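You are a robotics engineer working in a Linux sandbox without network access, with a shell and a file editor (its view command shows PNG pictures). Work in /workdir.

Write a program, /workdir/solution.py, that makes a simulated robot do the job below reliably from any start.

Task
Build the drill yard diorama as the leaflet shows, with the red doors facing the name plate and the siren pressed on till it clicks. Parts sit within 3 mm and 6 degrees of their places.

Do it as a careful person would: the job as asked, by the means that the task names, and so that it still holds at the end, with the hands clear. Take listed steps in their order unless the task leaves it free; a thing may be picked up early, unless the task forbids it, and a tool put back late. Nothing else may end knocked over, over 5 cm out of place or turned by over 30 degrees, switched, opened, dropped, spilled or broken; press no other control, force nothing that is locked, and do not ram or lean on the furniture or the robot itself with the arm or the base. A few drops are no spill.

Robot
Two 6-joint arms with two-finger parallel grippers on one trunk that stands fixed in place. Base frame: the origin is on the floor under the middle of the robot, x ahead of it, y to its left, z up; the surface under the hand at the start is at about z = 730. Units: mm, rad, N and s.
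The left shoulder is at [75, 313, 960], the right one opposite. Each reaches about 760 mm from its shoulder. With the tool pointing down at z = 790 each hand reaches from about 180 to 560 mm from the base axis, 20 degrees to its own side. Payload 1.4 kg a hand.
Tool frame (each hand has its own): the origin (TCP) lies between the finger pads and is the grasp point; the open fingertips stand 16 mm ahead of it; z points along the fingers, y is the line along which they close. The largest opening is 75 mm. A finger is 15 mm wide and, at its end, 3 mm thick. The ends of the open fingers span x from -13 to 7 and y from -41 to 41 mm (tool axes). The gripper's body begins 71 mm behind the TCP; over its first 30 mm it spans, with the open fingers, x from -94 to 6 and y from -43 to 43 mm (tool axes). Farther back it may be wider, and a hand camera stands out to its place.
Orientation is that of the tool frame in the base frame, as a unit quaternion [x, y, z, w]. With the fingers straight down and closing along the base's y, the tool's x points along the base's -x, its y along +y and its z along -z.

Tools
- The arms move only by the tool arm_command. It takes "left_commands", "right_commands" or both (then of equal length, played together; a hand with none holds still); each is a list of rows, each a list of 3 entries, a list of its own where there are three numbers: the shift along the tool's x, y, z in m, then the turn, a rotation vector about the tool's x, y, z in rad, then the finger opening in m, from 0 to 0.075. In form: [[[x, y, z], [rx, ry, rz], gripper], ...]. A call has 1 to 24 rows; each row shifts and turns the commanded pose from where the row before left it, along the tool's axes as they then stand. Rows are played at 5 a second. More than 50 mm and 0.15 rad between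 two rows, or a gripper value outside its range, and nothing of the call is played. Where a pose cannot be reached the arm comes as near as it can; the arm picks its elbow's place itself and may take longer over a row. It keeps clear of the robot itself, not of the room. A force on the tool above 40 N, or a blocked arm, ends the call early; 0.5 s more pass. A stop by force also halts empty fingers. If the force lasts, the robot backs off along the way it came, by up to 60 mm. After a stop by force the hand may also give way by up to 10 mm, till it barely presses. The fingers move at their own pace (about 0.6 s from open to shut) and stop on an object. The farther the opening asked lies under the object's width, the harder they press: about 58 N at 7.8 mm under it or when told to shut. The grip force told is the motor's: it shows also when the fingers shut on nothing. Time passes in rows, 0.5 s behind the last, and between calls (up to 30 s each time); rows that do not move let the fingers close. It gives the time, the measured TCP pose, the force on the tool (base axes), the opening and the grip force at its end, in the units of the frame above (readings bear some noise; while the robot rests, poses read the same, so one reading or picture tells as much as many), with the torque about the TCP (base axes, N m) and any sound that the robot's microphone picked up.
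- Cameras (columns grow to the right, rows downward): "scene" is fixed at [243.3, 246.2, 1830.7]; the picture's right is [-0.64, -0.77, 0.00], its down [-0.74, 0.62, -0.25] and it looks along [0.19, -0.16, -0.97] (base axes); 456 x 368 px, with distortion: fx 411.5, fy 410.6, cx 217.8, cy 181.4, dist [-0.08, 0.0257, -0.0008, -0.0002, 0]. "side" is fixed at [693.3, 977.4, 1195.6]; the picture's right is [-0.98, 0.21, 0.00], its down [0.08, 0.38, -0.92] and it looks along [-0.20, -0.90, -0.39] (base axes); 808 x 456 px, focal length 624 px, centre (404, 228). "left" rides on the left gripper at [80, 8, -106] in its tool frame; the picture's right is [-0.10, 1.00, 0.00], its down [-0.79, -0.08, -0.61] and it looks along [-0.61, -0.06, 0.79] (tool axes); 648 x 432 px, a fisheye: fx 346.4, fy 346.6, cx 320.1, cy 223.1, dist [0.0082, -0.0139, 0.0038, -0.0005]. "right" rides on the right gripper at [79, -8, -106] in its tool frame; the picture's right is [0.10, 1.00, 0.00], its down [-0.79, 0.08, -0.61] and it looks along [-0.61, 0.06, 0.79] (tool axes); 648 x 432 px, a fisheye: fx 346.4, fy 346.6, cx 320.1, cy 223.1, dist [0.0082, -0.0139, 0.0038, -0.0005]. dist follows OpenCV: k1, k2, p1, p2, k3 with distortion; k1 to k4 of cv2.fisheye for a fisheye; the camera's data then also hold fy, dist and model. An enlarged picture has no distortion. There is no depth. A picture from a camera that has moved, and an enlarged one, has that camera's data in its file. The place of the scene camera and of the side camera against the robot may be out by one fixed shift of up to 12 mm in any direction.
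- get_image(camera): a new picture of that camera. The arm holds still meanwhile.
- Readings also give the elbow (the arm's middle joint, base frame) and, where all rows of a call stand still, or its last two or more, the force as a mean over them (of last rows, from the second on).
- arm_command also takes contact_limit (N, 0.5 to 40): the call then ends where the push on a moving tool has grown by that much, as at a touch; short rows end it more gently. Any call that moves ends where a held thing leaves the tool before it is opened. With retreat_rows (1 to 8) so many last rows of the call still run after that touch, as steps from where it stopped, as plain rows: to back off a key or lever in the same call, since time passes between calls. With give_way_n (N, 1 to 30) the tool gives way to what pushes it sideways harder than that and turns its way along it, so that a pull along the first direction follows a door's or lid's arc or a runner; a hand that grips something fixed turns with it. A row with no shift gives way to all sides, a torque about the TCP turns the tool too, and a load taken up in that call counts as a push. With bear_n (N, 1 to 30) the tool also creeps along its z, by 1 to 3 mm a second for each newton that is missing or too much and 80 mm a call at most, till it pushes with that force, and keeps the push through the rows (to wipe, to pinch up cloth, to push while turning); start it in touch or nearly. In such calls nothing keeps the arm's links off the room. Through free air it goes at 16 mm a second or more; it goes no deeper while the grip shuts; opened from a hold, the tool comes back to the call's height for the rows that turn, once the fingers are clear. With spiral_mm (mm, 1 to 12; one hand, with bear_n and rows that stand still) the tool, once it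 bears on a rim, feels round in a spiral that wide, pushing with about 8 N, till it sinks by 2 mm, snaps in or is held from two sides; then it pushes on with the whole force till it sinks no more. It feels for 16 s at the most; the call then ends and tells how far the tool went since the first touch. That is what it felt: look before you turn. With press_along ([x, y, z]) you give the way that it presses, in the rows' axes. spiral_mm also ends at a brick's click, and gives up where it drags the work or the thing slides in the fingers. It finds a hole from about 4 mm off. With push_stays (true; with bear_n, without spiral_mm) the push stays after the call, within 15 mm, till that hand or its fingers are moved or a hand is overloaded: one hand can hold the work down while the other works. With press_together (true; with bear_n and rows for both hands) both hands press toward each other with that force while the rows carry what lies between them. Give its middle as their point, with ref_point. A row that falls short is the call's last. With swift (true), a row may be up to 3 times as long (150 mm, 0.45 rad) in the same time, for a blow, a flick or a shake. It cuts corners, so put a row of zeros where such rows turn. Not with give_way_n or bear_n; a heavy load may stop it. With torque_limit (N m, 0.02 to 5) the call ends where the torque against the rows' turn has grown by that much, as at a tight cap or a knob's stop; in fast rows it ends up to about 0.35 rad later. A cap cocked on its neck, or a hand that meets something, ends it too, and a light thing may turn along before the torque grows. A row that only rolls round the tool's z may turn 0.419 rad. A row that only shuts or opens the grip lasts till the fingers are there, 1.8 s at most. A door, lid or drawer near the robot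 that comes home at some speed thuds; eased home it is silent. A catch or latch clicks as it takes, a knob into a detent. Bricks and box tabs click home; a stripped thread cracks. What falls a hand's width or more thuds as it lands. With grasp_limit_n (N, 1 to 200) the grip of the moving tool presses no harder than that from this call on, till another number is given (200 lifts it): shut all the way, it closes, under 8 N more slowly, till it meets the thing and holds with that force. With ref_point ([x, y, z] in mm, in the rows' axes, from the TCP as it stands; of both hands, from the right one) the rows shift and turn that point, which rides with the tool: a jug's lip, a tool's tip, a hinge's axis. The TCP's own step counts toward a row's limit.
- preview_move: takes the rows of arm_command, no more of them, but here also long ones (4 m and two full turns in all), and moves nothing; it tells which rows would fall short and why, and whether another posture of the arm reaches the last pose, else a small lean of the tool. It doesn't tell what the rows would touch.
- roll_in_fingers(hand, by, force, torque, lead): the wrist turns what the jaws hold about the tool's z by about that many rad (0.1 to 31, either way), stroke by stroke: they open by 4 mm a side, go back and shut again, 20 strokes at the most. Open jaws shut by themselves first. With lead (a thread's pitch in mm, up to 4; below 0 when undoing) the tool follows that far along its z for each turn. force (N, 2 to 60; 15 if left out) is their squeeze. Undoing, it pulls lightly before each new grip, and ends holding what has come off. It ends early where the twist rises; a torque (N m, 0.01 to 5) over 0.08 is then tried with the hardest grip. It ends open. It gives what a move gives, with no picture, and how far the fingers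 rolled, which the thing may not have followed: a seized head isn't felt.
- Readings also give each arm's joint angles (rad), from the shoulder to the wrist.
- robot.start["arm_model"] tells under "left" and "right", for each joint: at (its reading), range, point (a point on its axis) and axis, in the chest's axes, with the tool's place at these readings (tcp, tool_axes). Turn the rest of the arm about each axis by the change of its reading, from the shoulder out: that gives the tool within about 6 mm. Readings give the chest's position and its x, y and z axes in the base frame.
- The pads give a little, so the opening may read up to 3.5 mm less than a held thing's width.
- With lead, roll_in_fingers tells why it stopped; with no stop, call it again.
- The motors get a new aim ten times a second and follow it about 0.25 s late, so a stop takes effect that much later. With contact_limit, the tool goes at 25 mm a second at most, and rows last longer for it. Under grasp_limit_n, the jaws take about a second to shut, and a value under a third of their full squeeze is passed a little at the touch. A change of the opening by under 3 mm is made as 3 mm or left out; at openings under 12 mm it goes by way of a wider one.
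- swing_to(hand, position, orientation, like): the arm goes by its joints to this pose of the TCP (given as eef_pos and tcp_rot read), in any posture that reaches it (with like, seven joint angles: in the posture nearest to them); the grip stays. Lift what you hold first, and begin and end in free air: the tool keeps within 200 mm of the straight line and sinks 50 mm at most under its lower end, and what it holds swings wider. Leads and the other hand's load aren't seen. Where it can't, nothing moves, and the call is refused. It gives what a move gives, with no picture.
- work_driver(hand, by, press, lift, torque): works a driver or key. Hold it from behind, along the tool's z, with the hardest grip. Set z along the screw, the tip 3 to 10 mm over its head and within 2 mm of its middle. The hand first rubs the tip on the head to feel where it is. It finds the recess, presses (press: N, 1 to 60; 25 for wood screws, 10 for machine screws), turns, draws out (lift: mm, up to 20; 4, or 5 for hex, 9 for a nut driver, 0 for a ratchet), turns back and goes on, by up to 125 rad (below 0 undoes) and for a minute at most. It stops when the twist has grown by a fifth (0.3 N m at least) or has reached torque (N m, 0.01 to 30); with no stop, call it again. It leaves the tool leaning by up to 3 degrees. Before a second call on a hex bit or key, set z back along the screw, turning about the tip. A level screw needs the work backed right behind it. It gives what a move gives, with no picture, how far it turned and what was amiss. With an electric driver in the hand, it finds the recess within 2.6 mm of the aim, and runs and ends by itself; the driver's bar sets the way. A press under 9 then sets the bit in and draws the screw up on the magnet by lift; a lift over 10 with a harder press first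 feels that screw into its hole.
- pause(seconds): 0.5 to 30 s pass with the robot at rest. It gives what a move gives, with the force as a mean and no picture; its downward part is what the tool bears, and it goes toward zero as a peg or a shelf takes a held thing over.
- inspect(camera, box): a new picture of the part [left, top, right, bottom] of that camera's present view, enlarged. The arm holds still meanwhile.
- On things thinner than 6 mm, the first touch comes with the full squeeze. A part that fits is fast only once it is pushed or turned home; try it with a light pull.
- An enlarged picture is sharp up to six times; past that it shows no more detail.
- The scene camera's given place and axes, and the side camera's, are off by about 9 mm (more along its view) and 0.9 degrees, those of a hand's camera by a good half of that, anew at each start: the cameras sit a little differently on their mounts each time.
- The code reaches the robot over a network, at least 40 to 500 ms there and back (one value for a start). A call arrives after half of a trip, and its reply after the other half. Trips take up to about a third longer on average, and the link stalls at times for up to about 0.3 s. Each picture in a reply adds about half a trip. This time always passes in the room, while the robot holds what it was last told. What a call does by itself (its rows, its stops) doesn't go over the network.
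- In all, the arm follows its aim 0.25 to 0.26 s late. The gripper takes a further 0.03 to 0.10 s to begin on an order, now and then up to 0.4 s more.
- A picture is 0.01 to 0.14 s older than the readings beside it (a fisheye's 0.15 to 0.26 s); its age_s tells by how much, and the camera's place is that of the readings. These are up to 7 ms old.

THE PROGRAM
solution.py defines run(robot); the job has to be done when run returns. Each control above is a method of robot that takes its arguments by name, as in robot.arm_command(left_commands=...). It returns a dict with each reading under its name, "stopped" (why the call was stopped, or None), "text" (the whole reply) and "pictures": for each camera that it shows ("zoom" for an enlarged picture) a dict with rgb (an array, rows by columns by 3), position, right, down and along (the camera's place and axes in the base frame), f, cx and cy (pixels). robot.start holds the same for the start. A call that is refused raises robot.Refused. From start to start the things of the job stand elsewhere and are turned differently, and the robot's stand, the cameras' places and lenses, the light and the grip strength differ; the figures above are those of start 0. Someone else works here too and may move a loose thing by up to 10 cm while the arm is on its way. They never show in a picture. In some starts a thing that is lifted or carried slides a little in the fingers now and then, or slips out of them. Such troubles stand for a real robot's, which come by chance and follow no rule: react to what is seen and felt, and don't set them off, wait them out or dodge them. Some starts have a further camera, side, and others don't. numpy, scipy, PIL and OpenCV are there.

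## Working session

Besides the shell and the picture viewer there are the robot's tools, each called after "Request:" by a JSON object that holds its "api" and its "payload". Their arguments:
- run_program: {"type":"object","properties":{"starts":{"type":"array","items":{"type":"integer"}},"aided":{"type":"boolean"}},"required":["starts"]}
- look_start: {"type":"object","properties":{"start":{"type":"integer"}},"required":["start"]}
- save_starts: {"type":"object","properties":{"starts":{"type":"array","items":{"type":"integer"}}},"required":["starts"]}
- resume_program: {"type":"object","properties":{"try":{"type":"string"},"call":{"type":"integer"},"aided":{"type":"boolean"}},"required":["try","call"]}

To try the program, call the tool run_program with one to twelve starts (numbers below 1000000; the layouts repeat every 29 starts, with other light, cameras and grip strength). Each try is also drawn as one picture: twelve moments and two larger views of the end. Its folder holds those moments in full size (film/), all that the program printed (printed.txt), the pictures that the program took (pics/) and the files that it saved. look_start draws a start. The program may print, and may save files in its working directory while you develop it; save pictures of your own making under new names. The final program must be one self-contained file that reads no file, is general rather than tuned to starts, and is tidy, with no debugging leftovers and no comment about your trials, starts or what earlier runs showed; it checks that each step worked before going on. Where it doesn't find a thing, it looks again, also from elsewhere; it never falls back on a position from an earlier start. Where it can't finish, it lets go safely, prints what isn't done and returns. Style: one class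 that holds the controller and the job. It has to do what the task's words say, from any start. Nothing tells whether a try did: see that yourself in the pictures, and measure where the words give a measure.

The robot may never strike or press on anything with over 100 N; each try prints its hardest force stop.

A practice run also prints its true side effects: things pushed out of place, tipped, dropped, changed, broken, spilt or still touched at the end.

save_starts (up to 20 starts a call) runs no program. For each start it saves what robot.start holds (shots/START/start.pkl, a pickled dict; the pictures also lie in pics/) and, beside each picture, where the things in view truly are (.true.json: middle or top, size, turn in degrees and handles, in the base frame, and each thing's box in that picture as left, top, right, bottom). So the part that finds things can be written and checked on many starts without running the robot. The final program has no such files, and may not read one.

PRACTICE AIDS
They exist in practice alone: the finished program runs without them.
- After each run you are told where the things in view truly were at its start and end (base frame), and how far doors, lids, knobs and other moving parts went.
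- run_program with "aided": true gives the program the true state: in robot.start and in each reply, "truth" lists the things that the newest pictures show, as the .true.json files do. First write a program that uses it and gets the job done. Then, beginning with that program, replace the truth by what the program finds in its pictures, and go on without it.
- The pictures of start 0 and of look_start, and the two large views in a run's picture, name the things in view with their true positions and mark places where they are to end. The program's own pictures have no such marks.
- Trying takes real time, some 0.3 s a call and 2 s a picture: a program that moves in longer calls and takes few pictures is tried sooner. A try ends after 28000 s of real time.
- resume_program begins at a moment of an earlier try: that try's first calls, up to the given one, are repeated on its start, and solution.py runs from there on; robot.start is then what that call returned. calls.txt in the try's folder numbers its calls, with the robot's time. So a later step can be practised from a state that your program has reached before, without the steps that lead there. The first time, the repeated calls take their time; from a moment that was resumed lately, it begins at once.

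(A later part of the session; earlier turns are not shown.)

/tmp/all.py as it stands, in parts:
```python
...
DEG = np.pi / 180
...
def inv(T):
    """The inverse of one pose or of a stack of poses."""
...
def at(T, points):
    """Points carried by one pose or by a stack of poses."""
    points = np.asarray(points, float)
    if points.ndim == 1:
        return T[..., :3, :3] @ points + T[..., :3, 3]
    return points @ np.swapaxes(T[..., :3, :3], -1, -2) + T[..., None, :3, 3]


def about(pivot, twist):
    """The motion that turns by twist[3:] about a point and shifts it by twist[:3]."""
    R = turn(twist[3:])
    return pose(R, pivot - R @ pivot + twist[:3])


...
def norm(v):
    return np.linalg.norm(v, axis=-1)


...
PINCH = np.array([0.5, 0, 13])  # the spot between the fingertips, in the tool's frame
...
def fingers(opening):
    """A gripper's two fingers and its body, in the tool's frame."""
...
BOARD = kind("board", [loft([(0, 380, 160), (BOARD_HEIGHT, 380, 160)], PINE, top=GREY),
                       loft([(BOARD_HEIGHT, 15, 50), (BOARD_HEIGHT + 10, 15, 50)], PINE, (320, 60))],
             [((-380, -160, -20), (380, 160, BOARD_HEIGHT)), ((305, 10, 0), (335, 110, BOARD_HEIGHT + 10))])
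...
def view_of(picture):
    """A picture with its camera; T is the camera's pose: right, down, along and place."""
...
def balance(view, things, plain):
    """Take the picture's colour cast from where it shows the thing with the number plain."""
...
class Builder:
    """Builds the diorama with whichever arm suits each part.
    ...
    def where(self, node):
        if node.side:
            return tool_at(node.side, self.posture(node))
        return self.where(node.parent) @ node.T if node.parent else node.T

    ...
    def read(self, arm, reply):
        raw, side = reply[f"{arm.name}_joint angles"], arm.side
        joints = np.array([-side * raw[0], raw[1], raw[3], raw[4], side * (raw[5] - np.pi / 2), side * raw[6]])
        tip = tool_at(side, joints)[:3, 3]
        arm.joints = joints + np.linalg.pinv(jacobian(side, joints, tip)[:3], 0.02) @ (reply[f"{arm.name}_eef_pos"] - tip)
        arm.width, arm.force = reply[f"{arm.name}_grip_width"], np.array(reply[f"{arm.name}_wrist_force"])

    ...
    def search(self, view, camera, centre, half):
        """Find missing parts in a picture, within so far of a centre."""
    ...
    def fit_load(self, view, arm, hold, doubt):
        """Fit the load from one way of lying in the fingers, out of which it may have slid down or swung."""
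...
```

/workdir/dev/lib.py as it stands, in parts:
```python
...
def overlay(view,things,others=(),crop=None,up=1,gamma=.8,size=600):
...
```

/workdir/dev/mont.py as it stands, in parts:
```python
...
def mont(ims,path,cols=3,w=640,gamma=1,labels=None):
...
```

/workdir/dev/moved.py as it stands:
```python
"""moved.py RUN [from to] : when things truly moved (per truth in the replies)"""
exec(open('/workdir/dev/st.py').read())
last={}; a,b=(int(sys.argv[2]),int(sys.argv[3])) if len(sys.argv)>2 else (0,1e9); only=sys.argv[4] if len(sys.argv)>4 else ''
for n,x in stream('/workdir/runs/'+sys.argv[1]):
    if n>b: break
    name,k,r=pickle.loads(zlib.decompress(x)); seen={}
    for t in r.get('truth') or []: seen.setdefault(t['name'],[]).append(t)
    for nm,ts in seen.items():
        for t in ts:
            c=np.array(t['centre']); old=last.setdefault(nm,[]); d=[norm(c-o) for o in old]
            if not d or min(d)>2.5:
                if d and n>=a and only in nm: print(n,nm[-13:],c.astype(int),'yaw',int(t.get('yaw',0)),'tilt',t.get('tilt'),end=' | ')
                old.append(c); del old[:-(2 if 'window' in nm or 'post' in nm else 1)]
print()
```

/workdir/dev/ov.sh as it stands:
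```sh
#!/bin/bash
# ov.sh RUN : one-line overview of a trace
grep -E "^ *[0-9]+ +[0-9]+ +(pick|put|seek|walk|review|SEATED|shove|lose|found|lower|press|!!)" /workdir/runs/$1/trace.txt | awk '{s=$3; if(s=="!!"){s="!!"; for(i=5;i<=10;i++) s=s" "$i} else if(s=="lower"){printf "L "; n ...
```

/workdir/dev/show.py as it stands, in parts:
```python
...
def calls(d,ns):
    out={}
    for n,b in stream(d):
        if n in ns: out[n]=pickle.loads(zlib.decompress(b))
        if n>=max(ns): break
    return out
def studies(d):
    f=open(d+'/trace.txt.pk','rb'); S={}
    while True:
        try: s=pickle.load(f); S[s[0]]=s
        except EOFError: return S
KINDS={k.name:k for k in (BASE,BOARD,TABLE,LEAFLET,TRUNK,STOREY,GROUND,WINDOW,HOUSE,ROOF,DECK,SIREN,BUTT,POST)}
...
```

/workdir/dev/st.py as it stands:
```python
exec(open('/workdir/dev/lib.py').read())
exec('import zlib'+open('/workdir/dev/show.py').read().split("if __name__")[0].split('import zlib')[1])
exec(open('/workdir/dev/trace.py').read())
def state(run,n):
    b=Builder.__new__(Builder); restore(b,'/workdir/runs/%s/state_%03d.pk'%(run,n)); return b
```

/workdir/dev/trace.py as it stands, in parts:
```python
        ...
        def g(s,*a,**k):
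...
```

View /tmp/s.png

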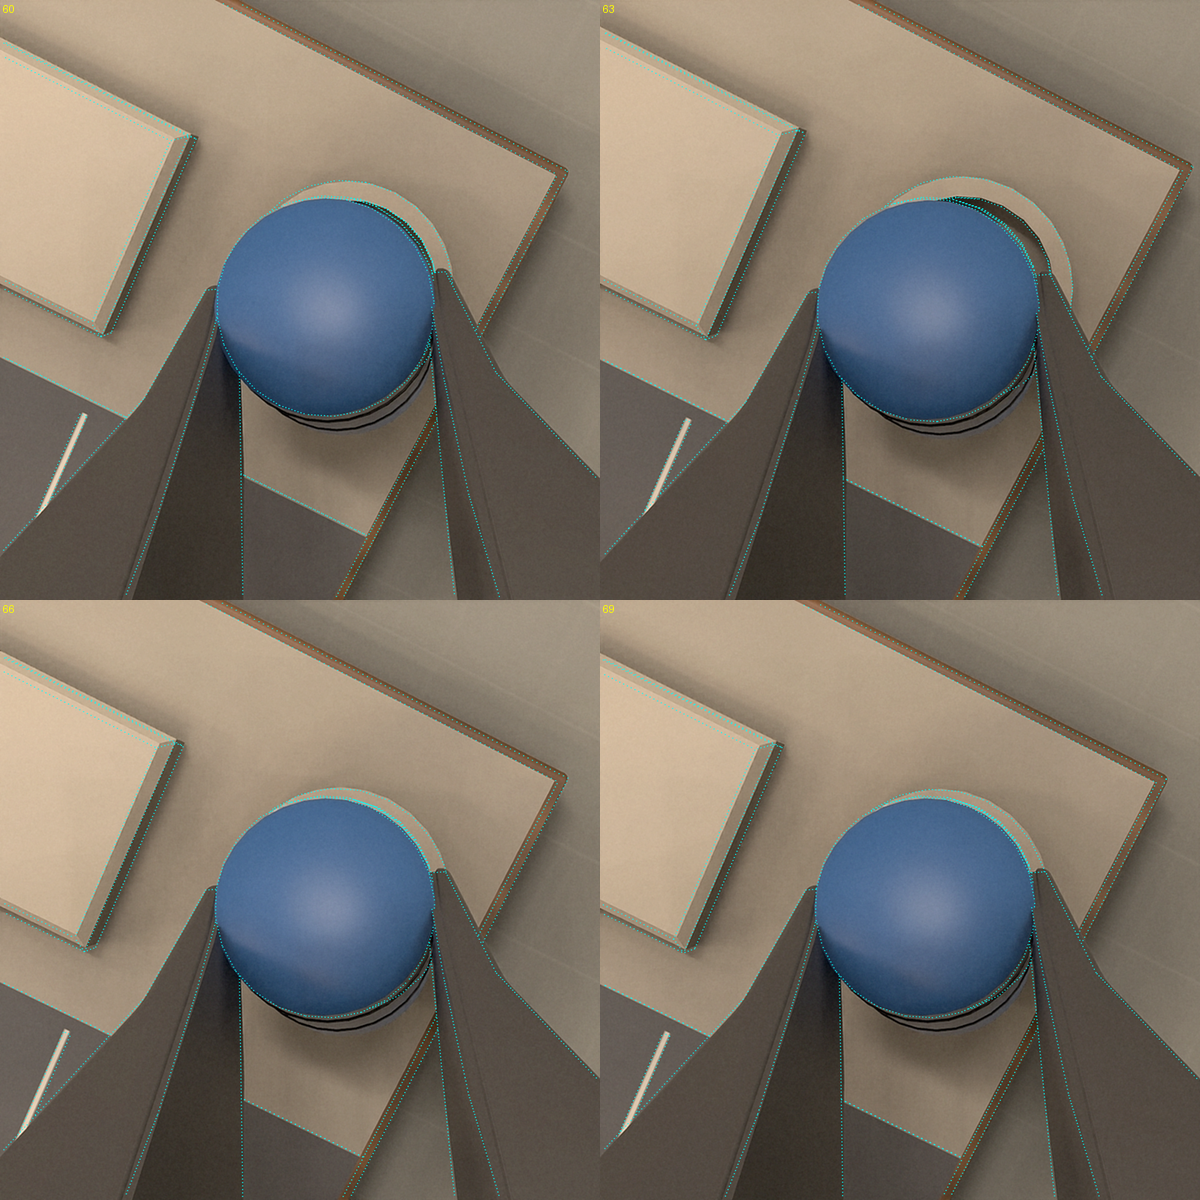

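```bash
cd /workdir; cat dev/replay.py | cut -c1-220; cat src/c_vision.py | sed -n 1,215p
```

```text
"""Replays a log: replies are returned in order, whatever the commands."""
import rec
class Replay:
    Refused=RuntimeError
    def __init__(s,d):
        s.L=rec.load(d); s.start=s.L[0][2]; s.i=0; s.time=0
    def __getattr__(s,name):
        def call(**k):
            s.i+=1
            if s.i>=len(s.L): raise EOFError
            n,kk,r=s.L[s.i]
            assert n==name,(s.i,n,name)
            s.last=r
            return r
        return call
# ---------------------------------------------------------------- pictures

def view_of(picture):
    """A picture with its camera; T is the camera's pose: right, down, along and place."""
    axes = np.array([picture["right"], picture["down"], picture["along"]], float).T
    return Bag(rgb=picture["rgb"], T=pose(Rotation.from_matrix(axes).as_matrix(), picture["position"]),
               f=np.array([picture["f"], picture.get("fy", picture["f"])]),
               c=np.array([picture["cx"], picture["cy"]]) - 0.5,
               model=picture.get("model"), dist=picture.get("dist"), blurred={}, cast=np.zeros(3))


def bend(view, r):
    """How far from the picture's middle, in focal lengths, a ray of slope r lands."""
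    k = view.dist
    if view.model == "fisheye":
        t = np.arctan(r)
        return t * (1 + t**2 * (k[0] + t**2 * (k[1] + t**2 * (k[2] + t**2 * k[3]))))
    if view.model == "radial":
        return r * (1 + k[0] * r**2 + k[1] * r**4)
    return r


def project(view, points):
    p = (np.asarray(points, float) - view.T[:3, 3]) @ view.T[:3, :3]
    slope = p[..., :2] / np.maximum(p[..., 2:], 1e-3)
    r = norm(slope)[..., None] + 1e-9
    return slope / r * bend(view, r) * view.f + view.c


def rays_through(view, pixels):
    flat = (np.asarray(pixels, float) - view.c) / view.f
    slopes = np.tan(np.linspace(0, 1.4, 400))
    r = np.interp(norm(flat), bend(view, slopes), slopes)[..., None]
    return unit(np.concatenate([unit(flat) * r, np.ones_like(r)], -1)) @ view.T[:3, :3].T


def inside(view, pixels, margin=0):
    size = np.array(view.rgb.shape[1::-1])
    return ((pixels >= margin) & (pixels <= size - 1 - margin)).all(-1)


def sample(view, pixels, step=1.0):
    """The picture's colours at a table of pixels, smoothed to suit their spacing."""
    level = int(round(2 * np.log2(max(step, 1))))
    if level not in view.blurred:
        view.blurred[level] = cv2.GaussianBlur(view.rgb.astype(np.float32), (0, 0), 0.55 * 2 ** (level / 2))
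    return cv2.remap(view.blurred[level], pixels.astype(np.float32), None, cv2.INTER_LINEAR,
                     borderMode=cv2.BORDER_REPLICATE)


def cast(things, eye, rays):
    """For rays from one point: how far each goes, the shaded colour it meets and that thing's number."""
    depth = np.full(len(rays), np.inf)
    colour = np.full((len(rays), 3), 140.0)
    which = np.full(len(rays), -1)
    for number, (form, T) in enumerate(things):
        origin, local = at(inv(T), eye), rays @ T[:3, :3] + 1e-9
        low, high = (form.low - origin) / local, (form.high - origin) / local
        enter, leave = np.minimum(low, high).max(1), np.maximum(low, high).min(1)
        near = np.flatnonzero((enter <= leave) & (leave > 0) & (enter < depth))
        if not len(near):
            continue
        slant = (form.planes[:, :3] @ local[near].T).astype(np.float32)
        reach = -(form.planes @ np.r_[origin, 1]).astype(np.float32)[:, None] / slant
        enter = np.maximum.reduceat(np.where(slant < 0, reach, -np.inf), form.starts)
        leave = np.minimum.reduceat(np.where(slant > 0, reach, np.inf), form.starts)
        first = enter[~form.hole]
        for start, end in zip(enter[form.hole], leave[form.hole]):
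            first = np.where((start < first + 0.05) & (first < end), end, first)
        first = np.where((first < leave[~form.hole]) & (first > 0), first, np.inf)
        piece, first = np.flatnonzero(~form.hole)[first.argmin(0)], first.min(0)
        hit = first < depth[near]
        own = (form.owner[:, None] == piece[hit]) | form.hole[form.owner, None]
        plane = ((reach[:, hit] == first[hit]) & own).argmax(0)
        up = form.planes[plane, :3] @ T[2, :3] * np.where(form.hole[form.owner[plane]], -1, 1)
        depth[near[hit]], which[near[hit]] = first[hit], number
        colour[near[hit]] = form.colours[plane] * (0.72 + 0.28 * up)[:, None]
    return depth, colour, which


def edge_points(view, things, others, step, most):
    """Points on the things' visible edges, with the colours expected across each."""
    eye = view.T[:3, 3]
    ends = []
    for form, T in things:
        facing = np.einsum("eij,ej->ei", form.edges[:, 2:], at(inv(T), eye) - form.edges[:, 0]) > 0
        shown = form.sharp & (facing.any(1) | form.hollow) | (facing[:, 0] != facing[:, 1]) & ~form.hollow
        ends.append(at(T, form.edges[shown, :2].reshape(-1, 3)).reshape(-1, 2, 3))
    a, b = np.vstack(ends).transpose(1, 0, 2)
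    length = norm(unit(a - eye) - unit(b - eye)) * view.f[0]
    total = np.cumsum(length)
    spacing = max(2 * step, total[-1] / (6 * most))
    marks = np.arange(0.5, total[-1] / spacing) * spacing
    edge = np.minimum(np.searchsorted(total, marks), len(a) - 1)
    points = b[edge] + (a - b)[edge] * ((total[edge] - marks) / length[edge])[:, None]
    keep = np.flatnonzero(inside(view, project(view, points), 3 * step))
    distance = norm(points[keep] - eye)
    for forms, give in ((things, 0.25), (others, 3)):
        shown = cast(forms, eye, unit(points[keep] - eye))[0] > distance - give
        keep, distance = keep[shown], distance[shown]
    length, keep = len(keep) * spacing, keep[np.linspace(0, len(keep) - 1, min(len(keep), most)).astype(int)]
    points, tangent = points[keep], unit(b - a)[edge[keep]]
    normal = unit(np.cross(points - eye, tangent))
    pitch = norm(points - eye) * step / view.f[0]
    across = points[:, None] + (normal * pitch[:, None])[:, None] * np.arange(-2.5, 3)[:, None]
    rays = unit(across.reshape(-1, 3) - eye)
    (depth, colours, _), (behind, background, _) = cast(things, eye, rays), cast(others, eye, rays)
    colours = np.where((depth < behind + 3)[:, None], colours, background).reshape(-1, 6, 3)
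    return Bag(points=points, tangent=tangent, normal=normal, pitch=pitch, colours=colours, length=length)


OPPONENT = np.array([[0.33, 0.33, 0.33], [2.7, -2.7, 0], [1.25, 1.25, -2.5]], np.float32).T


def edge_likeness(view, e, step, reach):
    """How well the picture matches each expected edge, for shifts of -reach to reach steps across it."""
    pixel = project(view, e.points)
    across = project(view, e.points + e.normal * e.pitch[:, None]) - pixel
    along = unit(project(view, e.points + e.tangent * 0.1) - pixel) * 1.5 * step
    line = pixel[:, None] + across[:, None] * np.arange(-reach - 3.5, reach + 4)[:, None]
    seen = sum(sample(view, line + along[:, None] * k, step) for k in (-1, 0, 1)) / 3
    window = np.lib.stride_tricks.sliding_window_view
    level = window(seen.mean(2), 8, 1).mean(2) + 12
    seen = window(np.diff(seen, axis=1) @ OPPONENT, 7, 1)
    steps = np.pad(np.diff(e.colours, axis=1) @ OPPONENT, ((0, 0), (2, 2), (0, 0)))
    wanted = 0.3 * steps[:, :-2] + 0.4 * steps[:, 1:-1] + 0.3 * steps[:, 2:]
    wanted = (wanted / (e.colours.mean((1, 2)) + 12)[:, None, None]).transpose(0, 2, 1)
    strength = (wanted**2).sum((1, 2))
    match = np.einsum("nsck,nck->ns", seen, wanted) / level
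    energy = np.einsum("nsck,nsck->ns", seen, seen) / level**2
    likeness = np.maximum(2 * match / (strength[:, None] + energy + 0.001), 0) ** 2
    return likeness * inside(view, line[:, 4:-3]), strength / (strength + 0.01)


DRAWS = np.random.default_rng(0).normal(size=(3000, 6)) * np.linspace(0, 1.4, 3000)[:, None] ** 0.3


def settle(likeness, weight, slopes, rest, pull, twist, width):
    """From a first twist on, draw the edges to the likeliest shifts nearby. Returns twist and information."""
    shifts = np.arange(likeness.shape[1]) - likeness.shape[1] // 2
    for width in np.geomspace(max(width, 1.0), 0.9, 7):
        near = likeness * np.exp(-0.5 * ((shifts - (slopes @ twist)[:, None]) / width) ** 2)
        mass = near.sum(1) + 1e-9
        goal = slopes @ twist + 1.5 * (near @ shifts / mass - slopes @ twist)
        trust = weight * near.max(1) ** 2 / (near.max(1) + 0.1)
        trust *= min(1, 60 / (trust.sum() + 1e-9)) / (0.45 * width) ** 2
        information = slopes.T @ (slopes * trust[:, None])
        twist = np.linalg.solve(information + pull, slopes.T @ (trust * goal) + pull @ rest)
    return twist, information


def fit(view, things, others, pivot, prior, most=260):
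    """Move the things as one, within the prior covariance, till their edges match the picture.

    Returns the motion, its twist about the pivot, the picture's information on that twist,
    how much edge is in view, the share of it that matches (0 to 1) and the length of that in pixels.
    """
    pull = np.linalg.inv(prior)
    motion, twist, doubt = np.eye(4), np.zeros(6), prior
    result = Bag(motion=motion, twist=twist, information=np.zeros((6, 6)), edges=0.0, match=0.0, support=0.0)
    scale = view.f[0] / np.mean([norm(T[:3, 3] - view.T[:3, 3]) for _, T in things])
    size = max(np.sort(form.high - form.low)[1] for form, _ in things) * scale
    finest = max(1.0, min(scale / 4, size / 30))
    step = finest
    for stage in range(3):
        moved = [(form, motion @ T) for form, T in things]
        centre = pivot + twist[:3]
        if stage == 0:
            lever = norm(things[0][1][:3, 3] - pivot) + size / scale / 2
            doubt_px = scale * np.sqrt(max(np.diag(prior)[:3]) + max(np.diag(prior)[3:]) * lever**2)
            step = np.clip(doubt_px / 5, finest, max(size / 22, finest))
        else:
            step = max(finest, step / 2.2) if stage == 1 else finest
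        e = edge_points(view, moved, others, step, most if stage else most * 2 // 3)
        if len(e.points) < 8:
            return result
        slopes = np.c_[e.normal, np.cross(e.points - centre, e.normal)] / e.pitch[:, None]
        sway = np.sqrt(np.einsum("ni,ij,nj->n", slopes, doubt, slopes))
        reach = int(np.clip(2.5 * sway.max(), 6, 45))
        likeness, weight = edge_likeness(view, e, step, reach)
        firsts, width = [np.zeros(6)], 2.0 if stage == 1 else 1.3
        if stage == 0 and sway.mean() > 1.2:
            width = np.clip(sway.mean() / 4, 1.2, 3)
            soft = cv2.GaussianBlur(likeness.astype(np.float32), (int(4 * width) | 1, 1), width * 0.8)
            soft = np.pad(soft * weight[:, None].astype(np.float32), ((0, 0), (1, 1)))
            draws = DRAWS @ np.linalg.cholesky(prior).T
            column = np.clip((slopes @ draws.T + reach + 1.5).astype(np.int32), 0, 2 * reach + 2)
            firsts = draws[np.argsort(-np.take_along_axis(soft, column, 1).sum(0))[:6]]
        best = None
        for first in firsts:
            change, information = settle(likeness, weight, slopes, -twist, pull, first, width)
            column = np.clip(slopes @ change + reach, 0, 2 * reach)
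            close = np.exp(-0.5 * ((np.arange(2 * reach + 1) - column[:, None]) / 1.2) ** 2)
            match = weight @ (likeness * close).max(1) / (weight.sum() + 1e-9)
            merit = match - 0.004 * (twist + change) @ pull @ (twist + change)
            if best is None or merit > best[0]:
                best = merit, match, change, information
        _, match, change, information = best
        motion = about(centre, change) @ motion
        twist = np.r_[at(motion, pivot) - pivot, turn_of(motion)]
        doubt = np.linalg.inv(information + pull)
    error, span = 0.12 + 0.2 / scale, np.ptp(e.points, axis=0).max()  # errors that all edges may share
    ray = unit(e.points.mean(0) - view.T[:3, 3])
    shared = spread(error, error / span / DEG)
    shared[:3, :3] += np.outer(ray, ray) * (2.5 * error * view.f[0] / scale / span) ** 2
    damping = np.linalg.inv(np.eye(6) + information @ shared)
    twist = np.linalg.solve(damping @ information + pull, damping @ (information + pull) @ twist)
    return Bag(motion=about(pivot, twist), twist=twist, information=damping @ information, edges=weight.sum(),
               match=match, support=max(match - 0.1, 0) * weight.mean() * e.length)


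def tints(rgb):
    """Brightness, red against green and yellow against blue, as logarithms."""
    return np.log(np.asarray(rgb, np.float32) + 8) @ np.array([[1 / 3, 1, 0.5], [1 / 3, -1, 0.5], [1 / 3, 0, -1]], np.float32)
```

```bash
cd /workdir; cat > dev/lf.py <<'E'
"""lf.py RUN n name : rate the load at call n from several swings"""
exec(open('/workdir/dev/st.py').read())
def scene(run,n,name):
    d='/workdir/runs/'+run; S=studies(d); r=calls(d,[n])[n][2]; v=view_of(list(r['pictures'].values())[-1])
    _,T,f,c,things,(tool,w)=S[n][:6]; v.T=T
    a,L=min([(a,T) for a,T in things if name in a],key=lambda x:norm((x[1]-tool)[:3,3])); sort=KINDS[a]
    others=[(KINDS[a].form,b) for a,b in things if b is not L]+[(fingers(round(w)),tool)]
    balance(v,others,next(k for k,(form,_) in enumerate(others) if form is BOARD.form))
    b=Builder.__new__(Builder); arm=Bag(load=Bag(sort=sort),camera=None); b.where=lambda x:tool; b.scenery=lambda *a:others
    return b,arm,v,inv(tool)@L,sort
if __name__=='__main__':
    b,arm,v,H,sort=scene(sys.argv[1],int(sys.argv[2]),sys.argv[3]); ims=[]
    for sw in map(float,sys.argv[4:]):
        way=about(PINCH,np.r_[0,0,0,Y*sw*DEG])@H; g=b.fit_load(v,arm,way,0)
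        print(sw,'score %.2f merit %.2f'%(g.score,g.merit),at(g.T,sort.middle).round(1),g.T[:3,2].round(2))
        ims.append(overlay(v,[(sort.form,b.where(0)@g.T)],up=2))
    mont(ims,'/tmp/s.png',cols=3,w=450)
E
python3 dev/lf.py 025_start145 54 butt -24 -18 -12 -6 0 6
```

```text
-24.0 score 0.19 merit 6.63 [-3.1  0.3 18.2] [ 0.72 -0.01 -0.7 ]
-18.0 score 0.20 merit 6.88 [-3.   0.4 18.2] [ 0.7  -0.01 -0.71]
-12.0 score 0.28 merit 8.49 [-2.4 -0.2 20.2] [ 0.62  0.03 -0.78]
-6.0 score 0.34 merit 8.48 [-1.1  0.2 20.4] [ 0.54  0.01 -0.84]
0.0 score 0.33 merit 10.23 [ 0.3  0.5 20.2] [ 0.45 -0.01 -0.89]
6.0 score 0.28 merit 9.03 [ 0.8 -0.  19.9] [ 0.41  0.04 -0.91]
```

View /tmp/s.png

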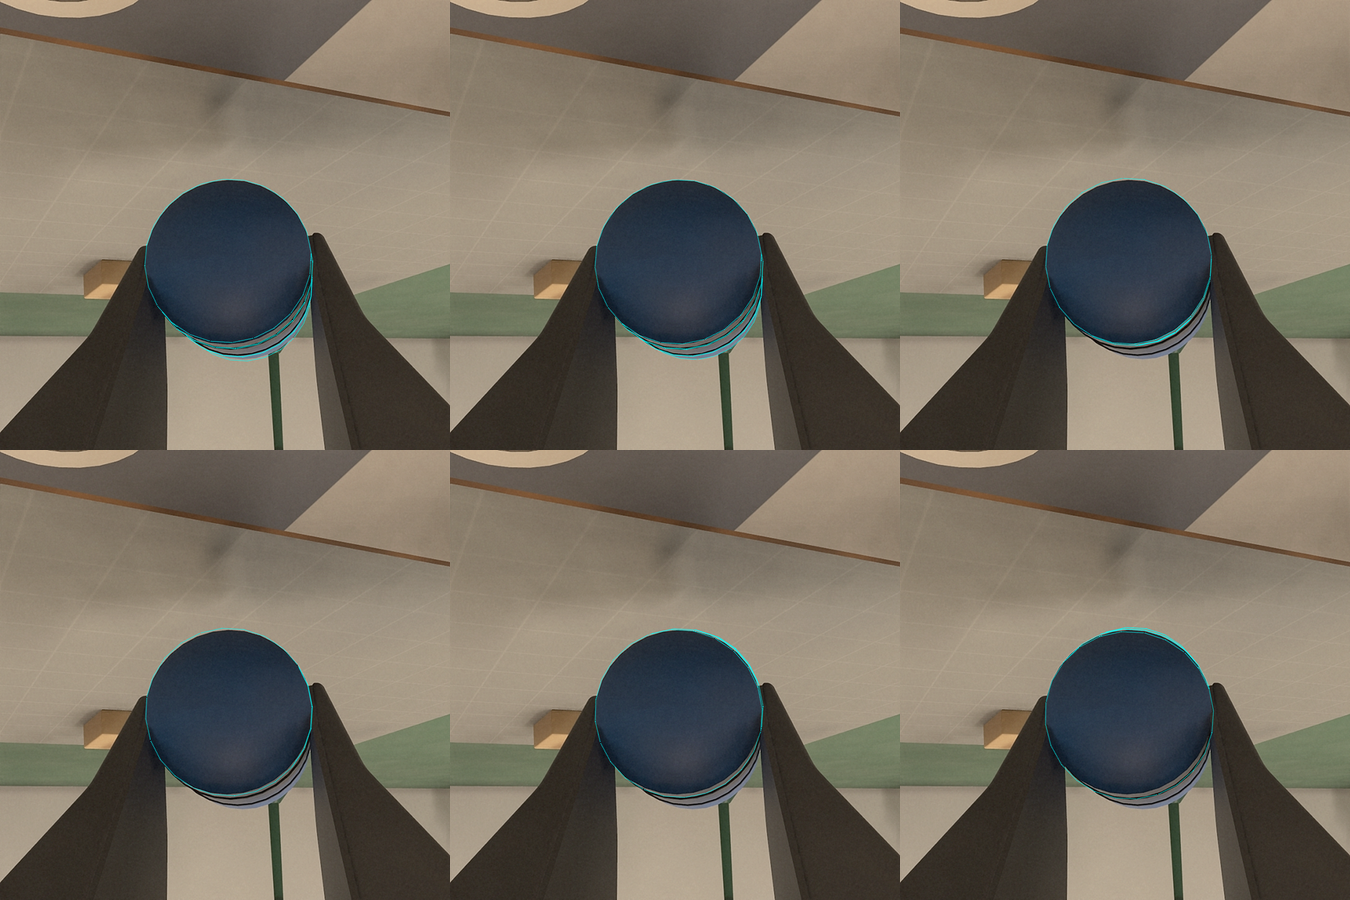

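```bash
cd /workdir; cat dev/drops.py | cut -c1-200; ls runs | sed 's/_start.*//' | uniq -c | tr '\n' ' '; grep -h "left the tool" runs/02[34]*/printed.txt runs/01[5-9]*/printed.txt runs/02[0-2]*/printed.txt | cut -c1-150 | sort | uniq -c
```

```text
import sys,re,glob
for run in sys.argv[1:]:
    try: L=open(run+'/trace.txt').read().split('\n')
    except: continue
    for i,l in enumerate(L):
        if '!!' in l and 'left the tool' in l:
            name=next((m for m in L[i::-1][:6] if ' lose ' in m),'').split('lose')[-1].strip()
            f=next((m for m in L[i:i+80] if ' found ' in m),'')
            print(run[5:],l.split()[0],name,'row',re.search(r'row (\d+)',l).group(1),'|',f.split()[:1],f.split('found')[-1][:90])
     12 010       6 012       4 014       6 016       4 017       4 018       4 019       4 020       6 021       8 022      10 023       4 024       6 025       1 Setback: the left arm was stopped: stopped in row 19 (left hand): the held thing left the tool; the commanded pose is now the measured one
      3 Setback: the left arm was stopped: stopped in row 2 (left hand): the held thing left the tool; the commanded pose is now the measured one
      1 Setback: the left arm was stopped: stopped in row 20 (left hand): the held thing left the tool; the commanded pose is now the measured one
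      1 Setback: the left arm was stopped: stopped in row 4 (left hand): the held thing left the tool; the commanded pose is now the measured one
      3 Setback: the left arm was stopped: stopped in row 5 (left hand): the held thing left the tool; the commanded pose is now the measured one
      3 Setback: the left arm was stopped: stopped in row 6 (left hand): the held thing left the tool; the commanded pose is now the measured one
      1 Setback: the left arm was stopped: stopped in row 7 (left hand): the held thing left the tool; the commanded pose is now the measured one
      1 Setback: the right arm was stopped: stopped in row 11 (right hand): the held thing left the tool; the commanded pose is now the measured one
      1 Setback: the right arm was stopped: stopped in row 13 (right hand): the held thing left the tool; the commanded pose is now the measured one
      1 Setback: the right arm was stopped: stopped in row 16 (right hand): the held thing left the tool; the commanded pose is now the measured one
      1 Setback: the right arm was stopped: stopped in row 17 (right hand): the held thing left the tool; the commanded pose is now the measured one
      1 Setback: the right arm was stopped: stopped in row 24 (right hand): the held thing left the tool; the commanded pose is now the measured one
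      2 Setback: the right arm was stopped: stopped in row 4 (right hand): the held thing left the tool; the commanded pose is now the measured one
      1 Setback: the right arm was stopped: stopped in row 5 (right hand): the held thing left the tool; the commanded pose is now the measured one
      1 Setback: the right arm was stopped: stopped in row 6 (right hand): the held thing left the tool; the commanded pose is now the measured one
      1 Setback: the right arm was stopped: stopped in row 7 (right hand): the held thing left the tool; the commanded pose is now the measured one
```

```bash
cd /workdir; for r in runs/01[0-9]_* runs/02[0-4]_*; do [ -f $r/trace.txt ] && awk -v r=${r#runs/} '/ lose /{l=$0} /!!.*left the tool/ && !/test:/ {split(l,a," "); printf "%s:%s:%s ", r, a[1], a[4]}' $r/trace.txt; done; echo; df -h /workdir | tail -1
```

```text
016_start12:27:water 016_start9:: 016_start9:212:storey 017_start9:285:lantern 018_start4:124:roof 018_start9:35:water 019_start0:133:pump 019_start9:68:pump 021_start0:209:pump 021_start0:366:roof 021_start13:368:lantern 021_start13:399:lantern 022_start10:177:roof 022_start5:34:water 022_start7:36:water 022_start7:182:window 022_start7:345:lantern 
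/dev/vda        252G   15G   67G  18% /
```

```bash
cd /workdir; dev/ov.sh 025_start142 | cut -c1-2200; dev/ov.sh 025_start144 | cut -c1-1500; grep -h "askew" runs/02[24]_*/trace.txt runs/021_*/trace.txt | wc -l; grep -c "askew" runs/02[1245]_*/trace.txt | grep -v ":0" | tr '\n' ' '
```

```text
0:seek_base  12:!! base is not to be seen') 12:seek_base  22:found ('water 36:pick water put46 L OK@91 | 70:pick pump put77 79:lose pump 79:!! the held thing left the tool 81:seek pump 83:found ('pump 83:walk_round pump 85:pick pump 87:lose pump 87:found ('pump 87:!! pump house is not where it 88:walk_round pump 90:pick pump put100 101:lose pump 101:!! right arm was stopped: stopped in 103:seek pump 105:found ('pump 105:pick pump put115 L L L L L 165:!! pump house does not go into put166 L OK@231 | 180:pick roof 185:!! fingers do not get round the 186:pick roof put202 204:lose roof 204:!! the held thing left the tool 206:seek roof 209:found ('roof', 209:pick roof 217:!! fingers do not get round the 218:pick roof 225:!! fingers do not get round the 226:pick roof 230:!! fingers do not get round the 231:pick roof 235:!! fingers do not get round the 236:pick roof 243:!! fingers do not get round the 244:pick roof put254 L OK@380 | 266:walk_round storey 268:pick ground put279 L OK@418 | 297:pick window 302:!! fingers do not get round the 303:!! left arm does not reach that 303:pick window 305:lose window 305:!! storey is not where it was') 
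0:seek_base  12:found ('water 25:pick water put35 L OK@81 | 58:pick pump put69 L L L L L 117:!! pump house does not go into put118 L L L L L 174:!! pump house does not go into put175 177:lose pump 177:!! the held thing left the tool 179:seek pump 191:found ('pump 191:pick pump 191:shove pump 198:pick pump 198:shove pump 205:pick pump 205:shove pump 212:pick pump 212:shove pump 219:pick pump 219:shove pump 226:pick pump 226:shove pump 226:!! hand can take the pump house 228:pick pump 228:shove pump 228:!! hand can take the pump house 229:pick pump 229:shove pump 229:!! hand can take the pump house 230:pick pump 230:shove pump 230:!! hand can take the pump house 231:pick pump 231:shove pump 231:!! hand can take the pump house 232:pick pump 232:shove pump 232:!! hand can take the pump house 233:pick pump 233:shove pump 233:!! hand can take the pump house 
11
runs/021_start0/trace.txt:3 runs/021_start1/trace.txt:1 runs/021_start20/trace.txt:1 runs/021_start21/trace.txt:3 runs/021_start3/trace.txt:1 runs/022_start10/trace.txt:1 runs/022_start6/trace.txt:1 runs/025_start140/trace.txt:1 runs/025_start141/trace.txt:1 runs/025_start142/trace.txt:1 runs/025_start143/trace.txt:1 runs/025_start144/trace.txt:1 runs/025_start145/trace.txt:1 
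```

```bash
cd /workdir; cat > dev/askew.py <<'E'
import sys,re
for run in sys.argv[1:]:
    L=open(run+'/trace.txt').read().split('\n')
    for i,l in enumerate(L):
        if 'askew' in l:
            name=L[i-1].split('plan_pick')[1].split(); out=[]
            for m in L[i+1:]:
                if 'grip 0' in m: out.append('w'+m.split('->')[1].strip())
                if ' load ' in m and sum(o[0]=='[' for o in out)<2: out.append(re.search(r'axis (\[.*?\])',m).group(1))
                if re.search(r'\d  +lower',m): out.append('L')
                if 'SEATED' in m or '!!' in m or re.search(r'^ *\d+ +\d+  pick',m): out.append(m[10:50].strip()); break
            print(run[5:],l.split()[0],name[0],re.sub(r' +',' ',l.split('->')[1]),re.sub(r' +',' ',' '.join(out)))
E
python3 dev/askew.py runs/02[125]_* | cut -c1-210
```

```text
021_start0 195 pump  left at [692.9 184.9 741.3] pinch [18. 0. 36.] tilt 28 askew w55.2 [-83 -13 -54] !! RuntimeError('the left arm was stop
021_start0 197 pump  left at [690.3 185. 741.4] pinch [18. -0. 36.] tilt 46 askew w55.2 [-83 -13 -54] !! RuntimeError('the left arm was stop
021_start0 215 pump  left at [695.6 176.1 739. ] pinch [18. -0. 36.] tilt 48 askew w54.3 [-78 -16 -60] [-78 -16 -60] L pick pump house pump house
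021_start1 85 pump  left at [576.8 -67.9 735. ] pinch [18. -0. 36.] tilt 19 askew w57.0 [ 11 -33 -94] [ 12 -32 -94] L pick pump house pump house
021_start20 59 pump  right at [624.7 -39.8 729.5] pinch [-18. 0. 36.] tilt 42 askew w56.6 [-78 -28 -56] [-81 -28 -51] L pick pump house pump house
021_start21 65 pump  right at [ 607.9 -137.7 732.8] pinch [ 0. -0. 36.] tilt 25 askew w54.7 [-38 17 -91] [-38 17 -91] L pick pump house pump house
021_start21 153 window  right at [643.3 -16.5 728.4] pinch [ 0. 0. 38.] tilt 51 askew w63.1 !! RuntimeError('the fingers have not
021_start21 162 window  right at [642.7 -17.3 728.8] pinch [ 0. 0. 38.] tilt 50 askew w61.5 [-78 -28 -55] [-79 -28 -54] L SEATED window storey
021_start3 71 pump  right at [ 762.7 -226.5 729.8] pinch [18. -0. 36.] tilt 55 askew w57.0 [-87 23 -44] [-87 23 -43] L pick pump house pump house
022_start10 101 ground  left at [244.9 251. 733.9] pinch [ 0. 0. 38.] tilt 9 askew w60.1 [-13 -30 -95] [-13 -30 -95] L SEATED ground storey
022_start6 65 pump  left at [624.7 133.4 730.1] pinch [ 0. 0. 36.] tilt 32 askew w57.5 [-50 -15 -85] [-51 -14 -85] L SEATED pump house
025_start140 102 roof  left at [ 368.9 -114.1 733.9] pinch [-32. 0. 8.] tilt 14 askew w59.1 [-11 0 -99] [-64 -2 -77] L L L L L !! RuntimeError('the roof does not go
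025_start141 143 roof  left at [ 447.6 -101.2 736.8] pinch [32. -0. 8.] tilt 15 askew w60.5 [-58 7 -81] [-59 7 -81] L SEATED roof
025_start142 105 pump  right at [ 694. -229.7 730. ] pinch [ 0. 0. 36.] tilt 53 askew w53.8 [-80 -18 -57] [-81 -18 -57] L L L L L !! RuntimeError('the pump house does n
025_start143 56 pump  right at [ 566.2 -294.4 729.6] pinch [ 0. -0. 36.] tilt 19 askew w54.8 [-38 18 -91] !! RuntimeError('test: the held thing
025_start144 58 pump  right at [629.1 -44.1 731.9] pinch [-0. 0. 36.] tilt 51 askew w57.7 [-76 -30 -58] [-76 -30 -57] L L L L L !! RuntimeError('the pump house does n
025_start145 289 pump  left at [684.4 221.3 729.2] pinch [-36. 0. 36.] tilt 47 askew w57.0 [-84 19 -51] [-84 19 -50] L SEATED pump house
```

```bash
cd /workdir; dev/ov.sh 025_start145 | sed 's/.*pick lantern put5/put5/' | tail -c 1500; grep -nE "TEST DROP lantern|found \('lantern|tilt [0-9]+ to" runs/025_start145/trace.txt | tail -16 | cut -c1-170
```

```text
put559 561:lose lantern 561:!! the held thing left the tool 563:seek lantern 565:found ('lantern 565:pick lantern 565:shove lantern 573:lose lantern 573:lose lantern 573:!! lantern post is not where it 574:seek lantern 586:found ('lantern 586:pick lantern 589:shove lantern 596:lose lantern 596:found ('lantern 596:!! lantern post is not where it 597:pick lantern 597:shove lantern 604:lose lantern 604:found ('lantern 604:!! lantern post is not where it 605:pick lantern 605:shove lantern 612:pick lantern 612:shove lantern 619:pick lantern 619:shove lantern 619:!! hand can take the lantern post 620:pick lantern 620:shove lantern 620:!! hand can take the lantern post 621:pick lantern 621:shove lantern 621:!! hand can take the lantern post 622:pick lantern 622:shove lantern 622:!! hand can take the lantern post 623:pick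 lantern 623:shove lantern 623:!! hand can take the lantern post 624:pick lantern 624:shove lantern 624:!! hand can take the lantern post 
406:282   348      -> left [680.3 119.5 759.8] [0.3 1.  0. ] 65 tilt 35 to [668.5 224.7 759.8]
807:560   784   TEST DROP lantern post row 9 of 12 at [480.5 -13.3 848.3]
815:565   791   found ('lantern post', [437, 43, 746], -0.21)
821:565   791      -> right [438.4  45.  746. ] [-0.6 -0.8  0. ] 65 tilt 0 to [398.8  -9.2 746. ]
834:586   832    found ('lantern post', [372, -51, 744], 0.02)
842:589   844      -> right [414.5 -77.  737.8] [-1.   0.1  0. ] 65 tilt 0 to [325.8 -25.2 737.8]
846:596   863    found ('lantern post', [268, -74, 737], -0.02)
855:597   866      -> right [ 290.1 -107.8  736.8] [0.3 1.  0. ] 65 tilt 0 to [268.4 -38.7 736.8]
859:604   883    found ('lantern post', [297, -27, 737], 0.05)
868:605   886      -> right [327.2 -52.3 736.6] [0. 1. 0.] 40 tilt 0 to [287.9  -4.3 736.6]
876:612   900      -> right [349.3  -1.1 734.2] [-1.   0.2  0. ] 20 tilt 0 to [280.8   6.  734.2]
```

```bash
cd /workdir; python3 dev/moved.py 025_start145 555 625 post | cut -c1-900; ls runs/025_start145/film | tail -3; cd dev; python3 show.py 025_start145 565 586 604 619 cols=2 w=640
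```

```text
557  lantern post [ 599 -217  807] yaw -90 tilt 0 | 558  lantern post [466 211 792] yaw -88 tilt 0 | 560  lantern post [453  15 782] yaw -69 tilt 62 | 561  lantern post [441  27 756] yaw 164 tilt 103 | 562  lantern post [466 211 792] yaw -88 tilt 0 | 570  lantern post [373 -63 744] yaw 34 tilt 95 | 593  lantern post [333 -32 743] yaw 32 tilt 95 | 594  lantern post [466 211 792] yaw -88 tilt 0 | 594  lantern post [277 -75 737] yaw -140 tilt 90 | 595  lantern post [269 -82 737] yaw -140 tilt 90 | 596  lantern post [466 211 792] yaw -88 tilt 0 | 601  lantern post [300 -36 737] yaw 57 tilt 90 | 609  lantern post [304  -7 737] yaw 76 tilt 90 | 610  lantern post [466 211 792] yaw -88 tilt 0 | 
09_715s.png
10_832s.png
11_942s.png
```

View /tmp/s.png

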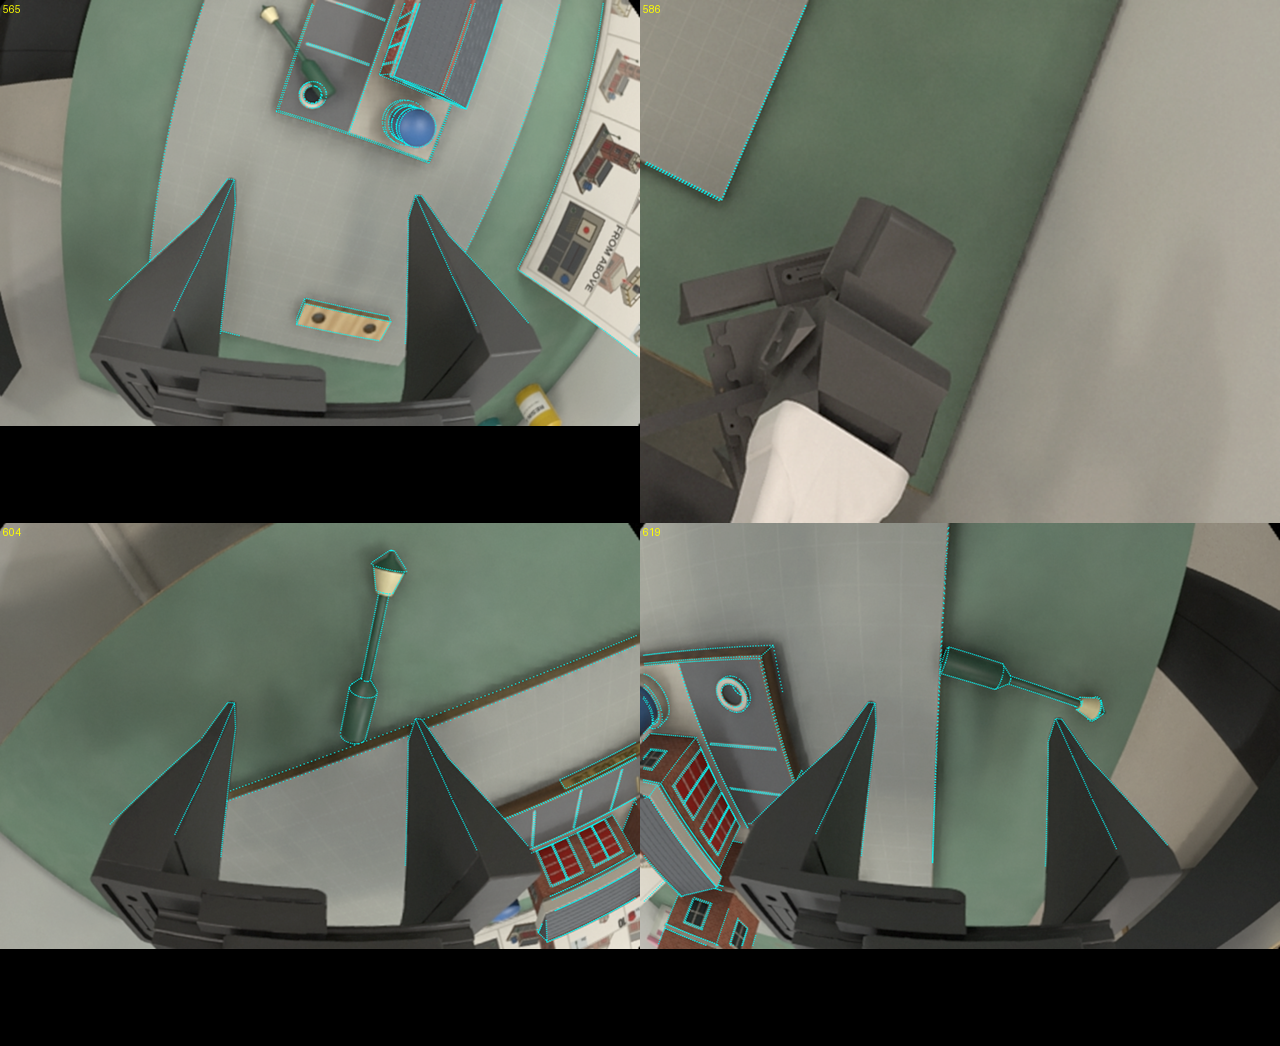

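```bash
cd /workdir; sed -n '/^180 /,/^245 /p' runs/025_start142/trace.txt | grep -vE " see |plan_pick|withdraw" | cut -c1-150 | head -50
```

```text
180   231    misfit [ 1.2 -1.   0.4] 0.4d
180   231  SEATED pump house
180   231  pick roof roof
180   231     -> left at [ 459.6 -147.1  736.1] pinch [32. -0.  8.] tilt 23 
185   245     miss [-11.6   5.4 -11. ] [ 1.9  1.1 -0.2] 12.6 step [-9  0 34  8  0  3]
185   245   !! RuntimeError('the fingers do not get round the roof')
186   247  pick roof roof
186   247     -> right at [ 460.5 -147.3  734.8] pinch [0. 0. 8.] tilt 8 
190   262     -> left at [ 458.  -146.9  735.7] pinch [32. -0.  8.] tilt 21 
196   277     miss [-8.2 -1.2 -6.5] [ 0.7  0.6 -0.3] 7.9 step [-12  11   0   9   0   7]
197   279     miss [-3.2  0.6 -3. ] [ 0.2  0.1 -0.4] 3.3 step [  0   0   9   0 -12  -3]
198   280     miss [-3.5  0.5 -3.6] [ 0.6 -0.2 -0.3] 3.6 step [  0   6   0   6 -12   0]
199   281     miss [-2.3  1.2 -3.7] [ 1.  -0.8 -0.1] 3.1 step [ 0  6  0  4 -5 -3]
200   284   grip 0 -> 57.5
202   285     load 0.43 [-27.7  -0.5  22.6] axis [-38  -2 -93] anchor [-27.3   0.   22.7]
202   285  put left
202   285   plan_put left 
202   285     -> pump house [495.5  61.1 797.6] tilt 22
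203   287   TEST DROP roof row 1 of 15 at [ 434.  -111.3  806.5]
204   292   lose roof
204   292   !! RuntimeError('test: the held thing left the tool in row 1')
205   293   grip 35 -> 35.1
206   294  seek roof
209   302   found ('roof', [456, -144, 748], 1.0)
209   302  pick roof roof
209   302     -> left at [ 456.  -143.7  734.2] pinch [16. -0.  8.] tilt 23 
214   313     miss [-3.8 -0.7 -7.5] [ 0.4  0.5 -0.3] 5.6 step [  0  13   0  -3 -18   0]
215   315     miss [-3.6  3.8 -5.1] [1.2 0.1 0. ] 5.3 step [ 0  0 18  0  0  0]
216   316     miss [-5.6  5.9 -8.3] [1.6 0.6 0. ] 8.5 step [ 0  0 26  5  0  4]
217   318     miss [-2.8  3.4 -7.4] [ 1.1 -0.1 -0.6] 5.8 step [  0   0  26 -10   0  -8]
217   318   !! RuntimeError('the fingers do not get round the roof')
218   319  pick roof roof
218   319     -> left at [ 457.5 -144.7  733.9] pinch [16. -0.  8.] tilt 22 
222   323     miss [ -1.   -0.6 -11.8] [0.6 0.5 0.6] 7.1 step [  0  23   0 -17  -4  11]
223   325     miss [-1.1  2.  -2.8] [0.7 0.2 0.2] 2.6 step [0 0 9 0 3 0]
224   326     miss [-4.3  4.7 -7.1] [1.3 0.8 0.2] 6.8 step [ 0  0 23  0  0  2]
225   327     miss [-4.3  7.5 -9.2] [ 1.6  0.9 -0.1] 9.1 step [ 0  0 31  0  8 -7]
225   327   !! RuntimeError('the fingers do not get round the roof')
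226   329  pick roof roof
226   329     -> left at [ 457.6 -145.   733.8] pinch [16. -0.  8.] tilt 22 
230   333     miss [ -4.3   9.6 -21.1] [1.8 1.6 0.2] 15.4 step [  0   0  75 -37  16   0]
230   333   !! RuntimeError('the fingers do not get round the roof')
231   335  pick roof roof
231   335     -> left at [ 457.7 -145.4  734. ] pinch [32. -0.  8.] tilt 22 
235   340     miss [ -3.5   7.5 -18.6] [1.7 1.2 0.1] 13.1 step [ 0 33  0  5 12  0]
235   340   !! RuntimeError('the fingers do not get round the roof')
236   342  pick roof roof
236   342     -> left at [ 457.8 -145.6  734.1] pinch [16. -0.  8.] tilt 22 
240   347     miss [-1.4  3.9 -8.2] [0.8 0.4 0.3] 6.0 step [  0   0  30 -16   8   0]
241   348     miss [ -3.6   6.7 -12.6] [1.2 1.1 0.2] 9.9 step [  0   0  44 -16   8   0]
```

```bash
cd /workdir; sed -n '/^297 /,$p' runs/025_start142/trace.txt | cut -c1-190 | tail -n +6 | head -22; python3 dev/moved.py 025_start142 180 310 | cut -c1-900
```

```text
297   418     -> left at [587.9  85.5 732.2] pinch [ 0.  0. 26.] tilt 22 
299   422   see left base 0.75/13 1.2mm 0.4d; window 0.64/221 0.6mm 0.4d; NO water  0.62/13 0.2mm 0.0d; NO window 0.60/14 0.3mm 0.1d
301   425   see left board 0.76/43 1.8mm 0.3d; window 0.33/191 1.9mm 1.5d; roof 0.56/157 1.5mm 0.1d; NO ground 0.57/21 0.8mm 0.1d
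301   425     miss [ 1.2 -2.3  1.6] [-0.8 -0.  -0.5] 2.3 step [  0   0   0  -9 -10  -6]
302   427     miss [-14.3   6.7 -17.3] [1.3 3.3 0. ] 15.3 step [ 0 26  0 43  0 -3]
302   427   !! RuntimeError('the fingers do not get round the window storey')
302   427  withdraw left
303   428   !! RuntimeError('the left arm does not reach that far')
303   428  withdraw right
303   428  pick window storey window storey
303   428   plan_pick window storey window storey 
303   428     -> left at [587.2  84.4 731.4] pinch [ 0.  0. 38.] tilt 29 
305   429   see left base 0.29/36 0.8mm 0.2d; NO board 0.05/204 2.3mm 0.5d; NO window 0.02/214 1.9mm 8.0d; NO water  0.03/121 3.9mm 0.4d; NO roof 0.01/250 1.1mm 0.2d; NO ground 0.04/224 1.6m
305   429   lose window storey
305   429   !! RuntimeError('the storey is not where it was')
305   429  Traceback (most recent call last):
  File "solution.py", line 2005, in run
    b.build()
    ~~~~~~~^^
  File "solution.py", line 1985, in build
    if not self.attempt(self.proceed):
           ~~~~~~~~~~~~^^^^^^^^^^^^^^
201 mp house roof [ 458 -132  766] yaw 150 tilt 1 | 203 mp house roof [ 457 -131  752] yaw 150 tilt 0 | 253 mp house roof [ 460 -135  775] yaw 151 tilt 1 | 255 mp house roof [492  78 845] yaw 91 tilt 2 | 257 mp house roof [491  75 828] yaw 90 tilt 1 | 259 mp house roof [490  76 824] yaw 90 tilt 1 | 261 mp house roof [488  75 817] yaw 89 tilt 1 | 264 mp house roof [488  75 814] yaw 89 tilt 0 | 278 ground storey [289 287 788] yaw -93 tilt 14 | 280 ground storey [487 183 804] yaw -90 tilt 1 | 282 ground storey [487 179 795] yaw -90 tilt 0 | 284 ground storey [488 176 795] yaw -91 tilt 1 | 290 ground storey [486 176 786] yaw -90 tilt 2 | 292 ground storey [486 176 783] yaw -91 tilt 2 | 303 window storey [584 100 768] yaw 14 tilt 0 | 304 ground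 storey [469 175 786] yaw -92 tilt 9 | 304 window storey [541 506 765] yaw -150 tilt 9 | 304 window storey [575 107 768] yaw 0 tilt 0 | 
```

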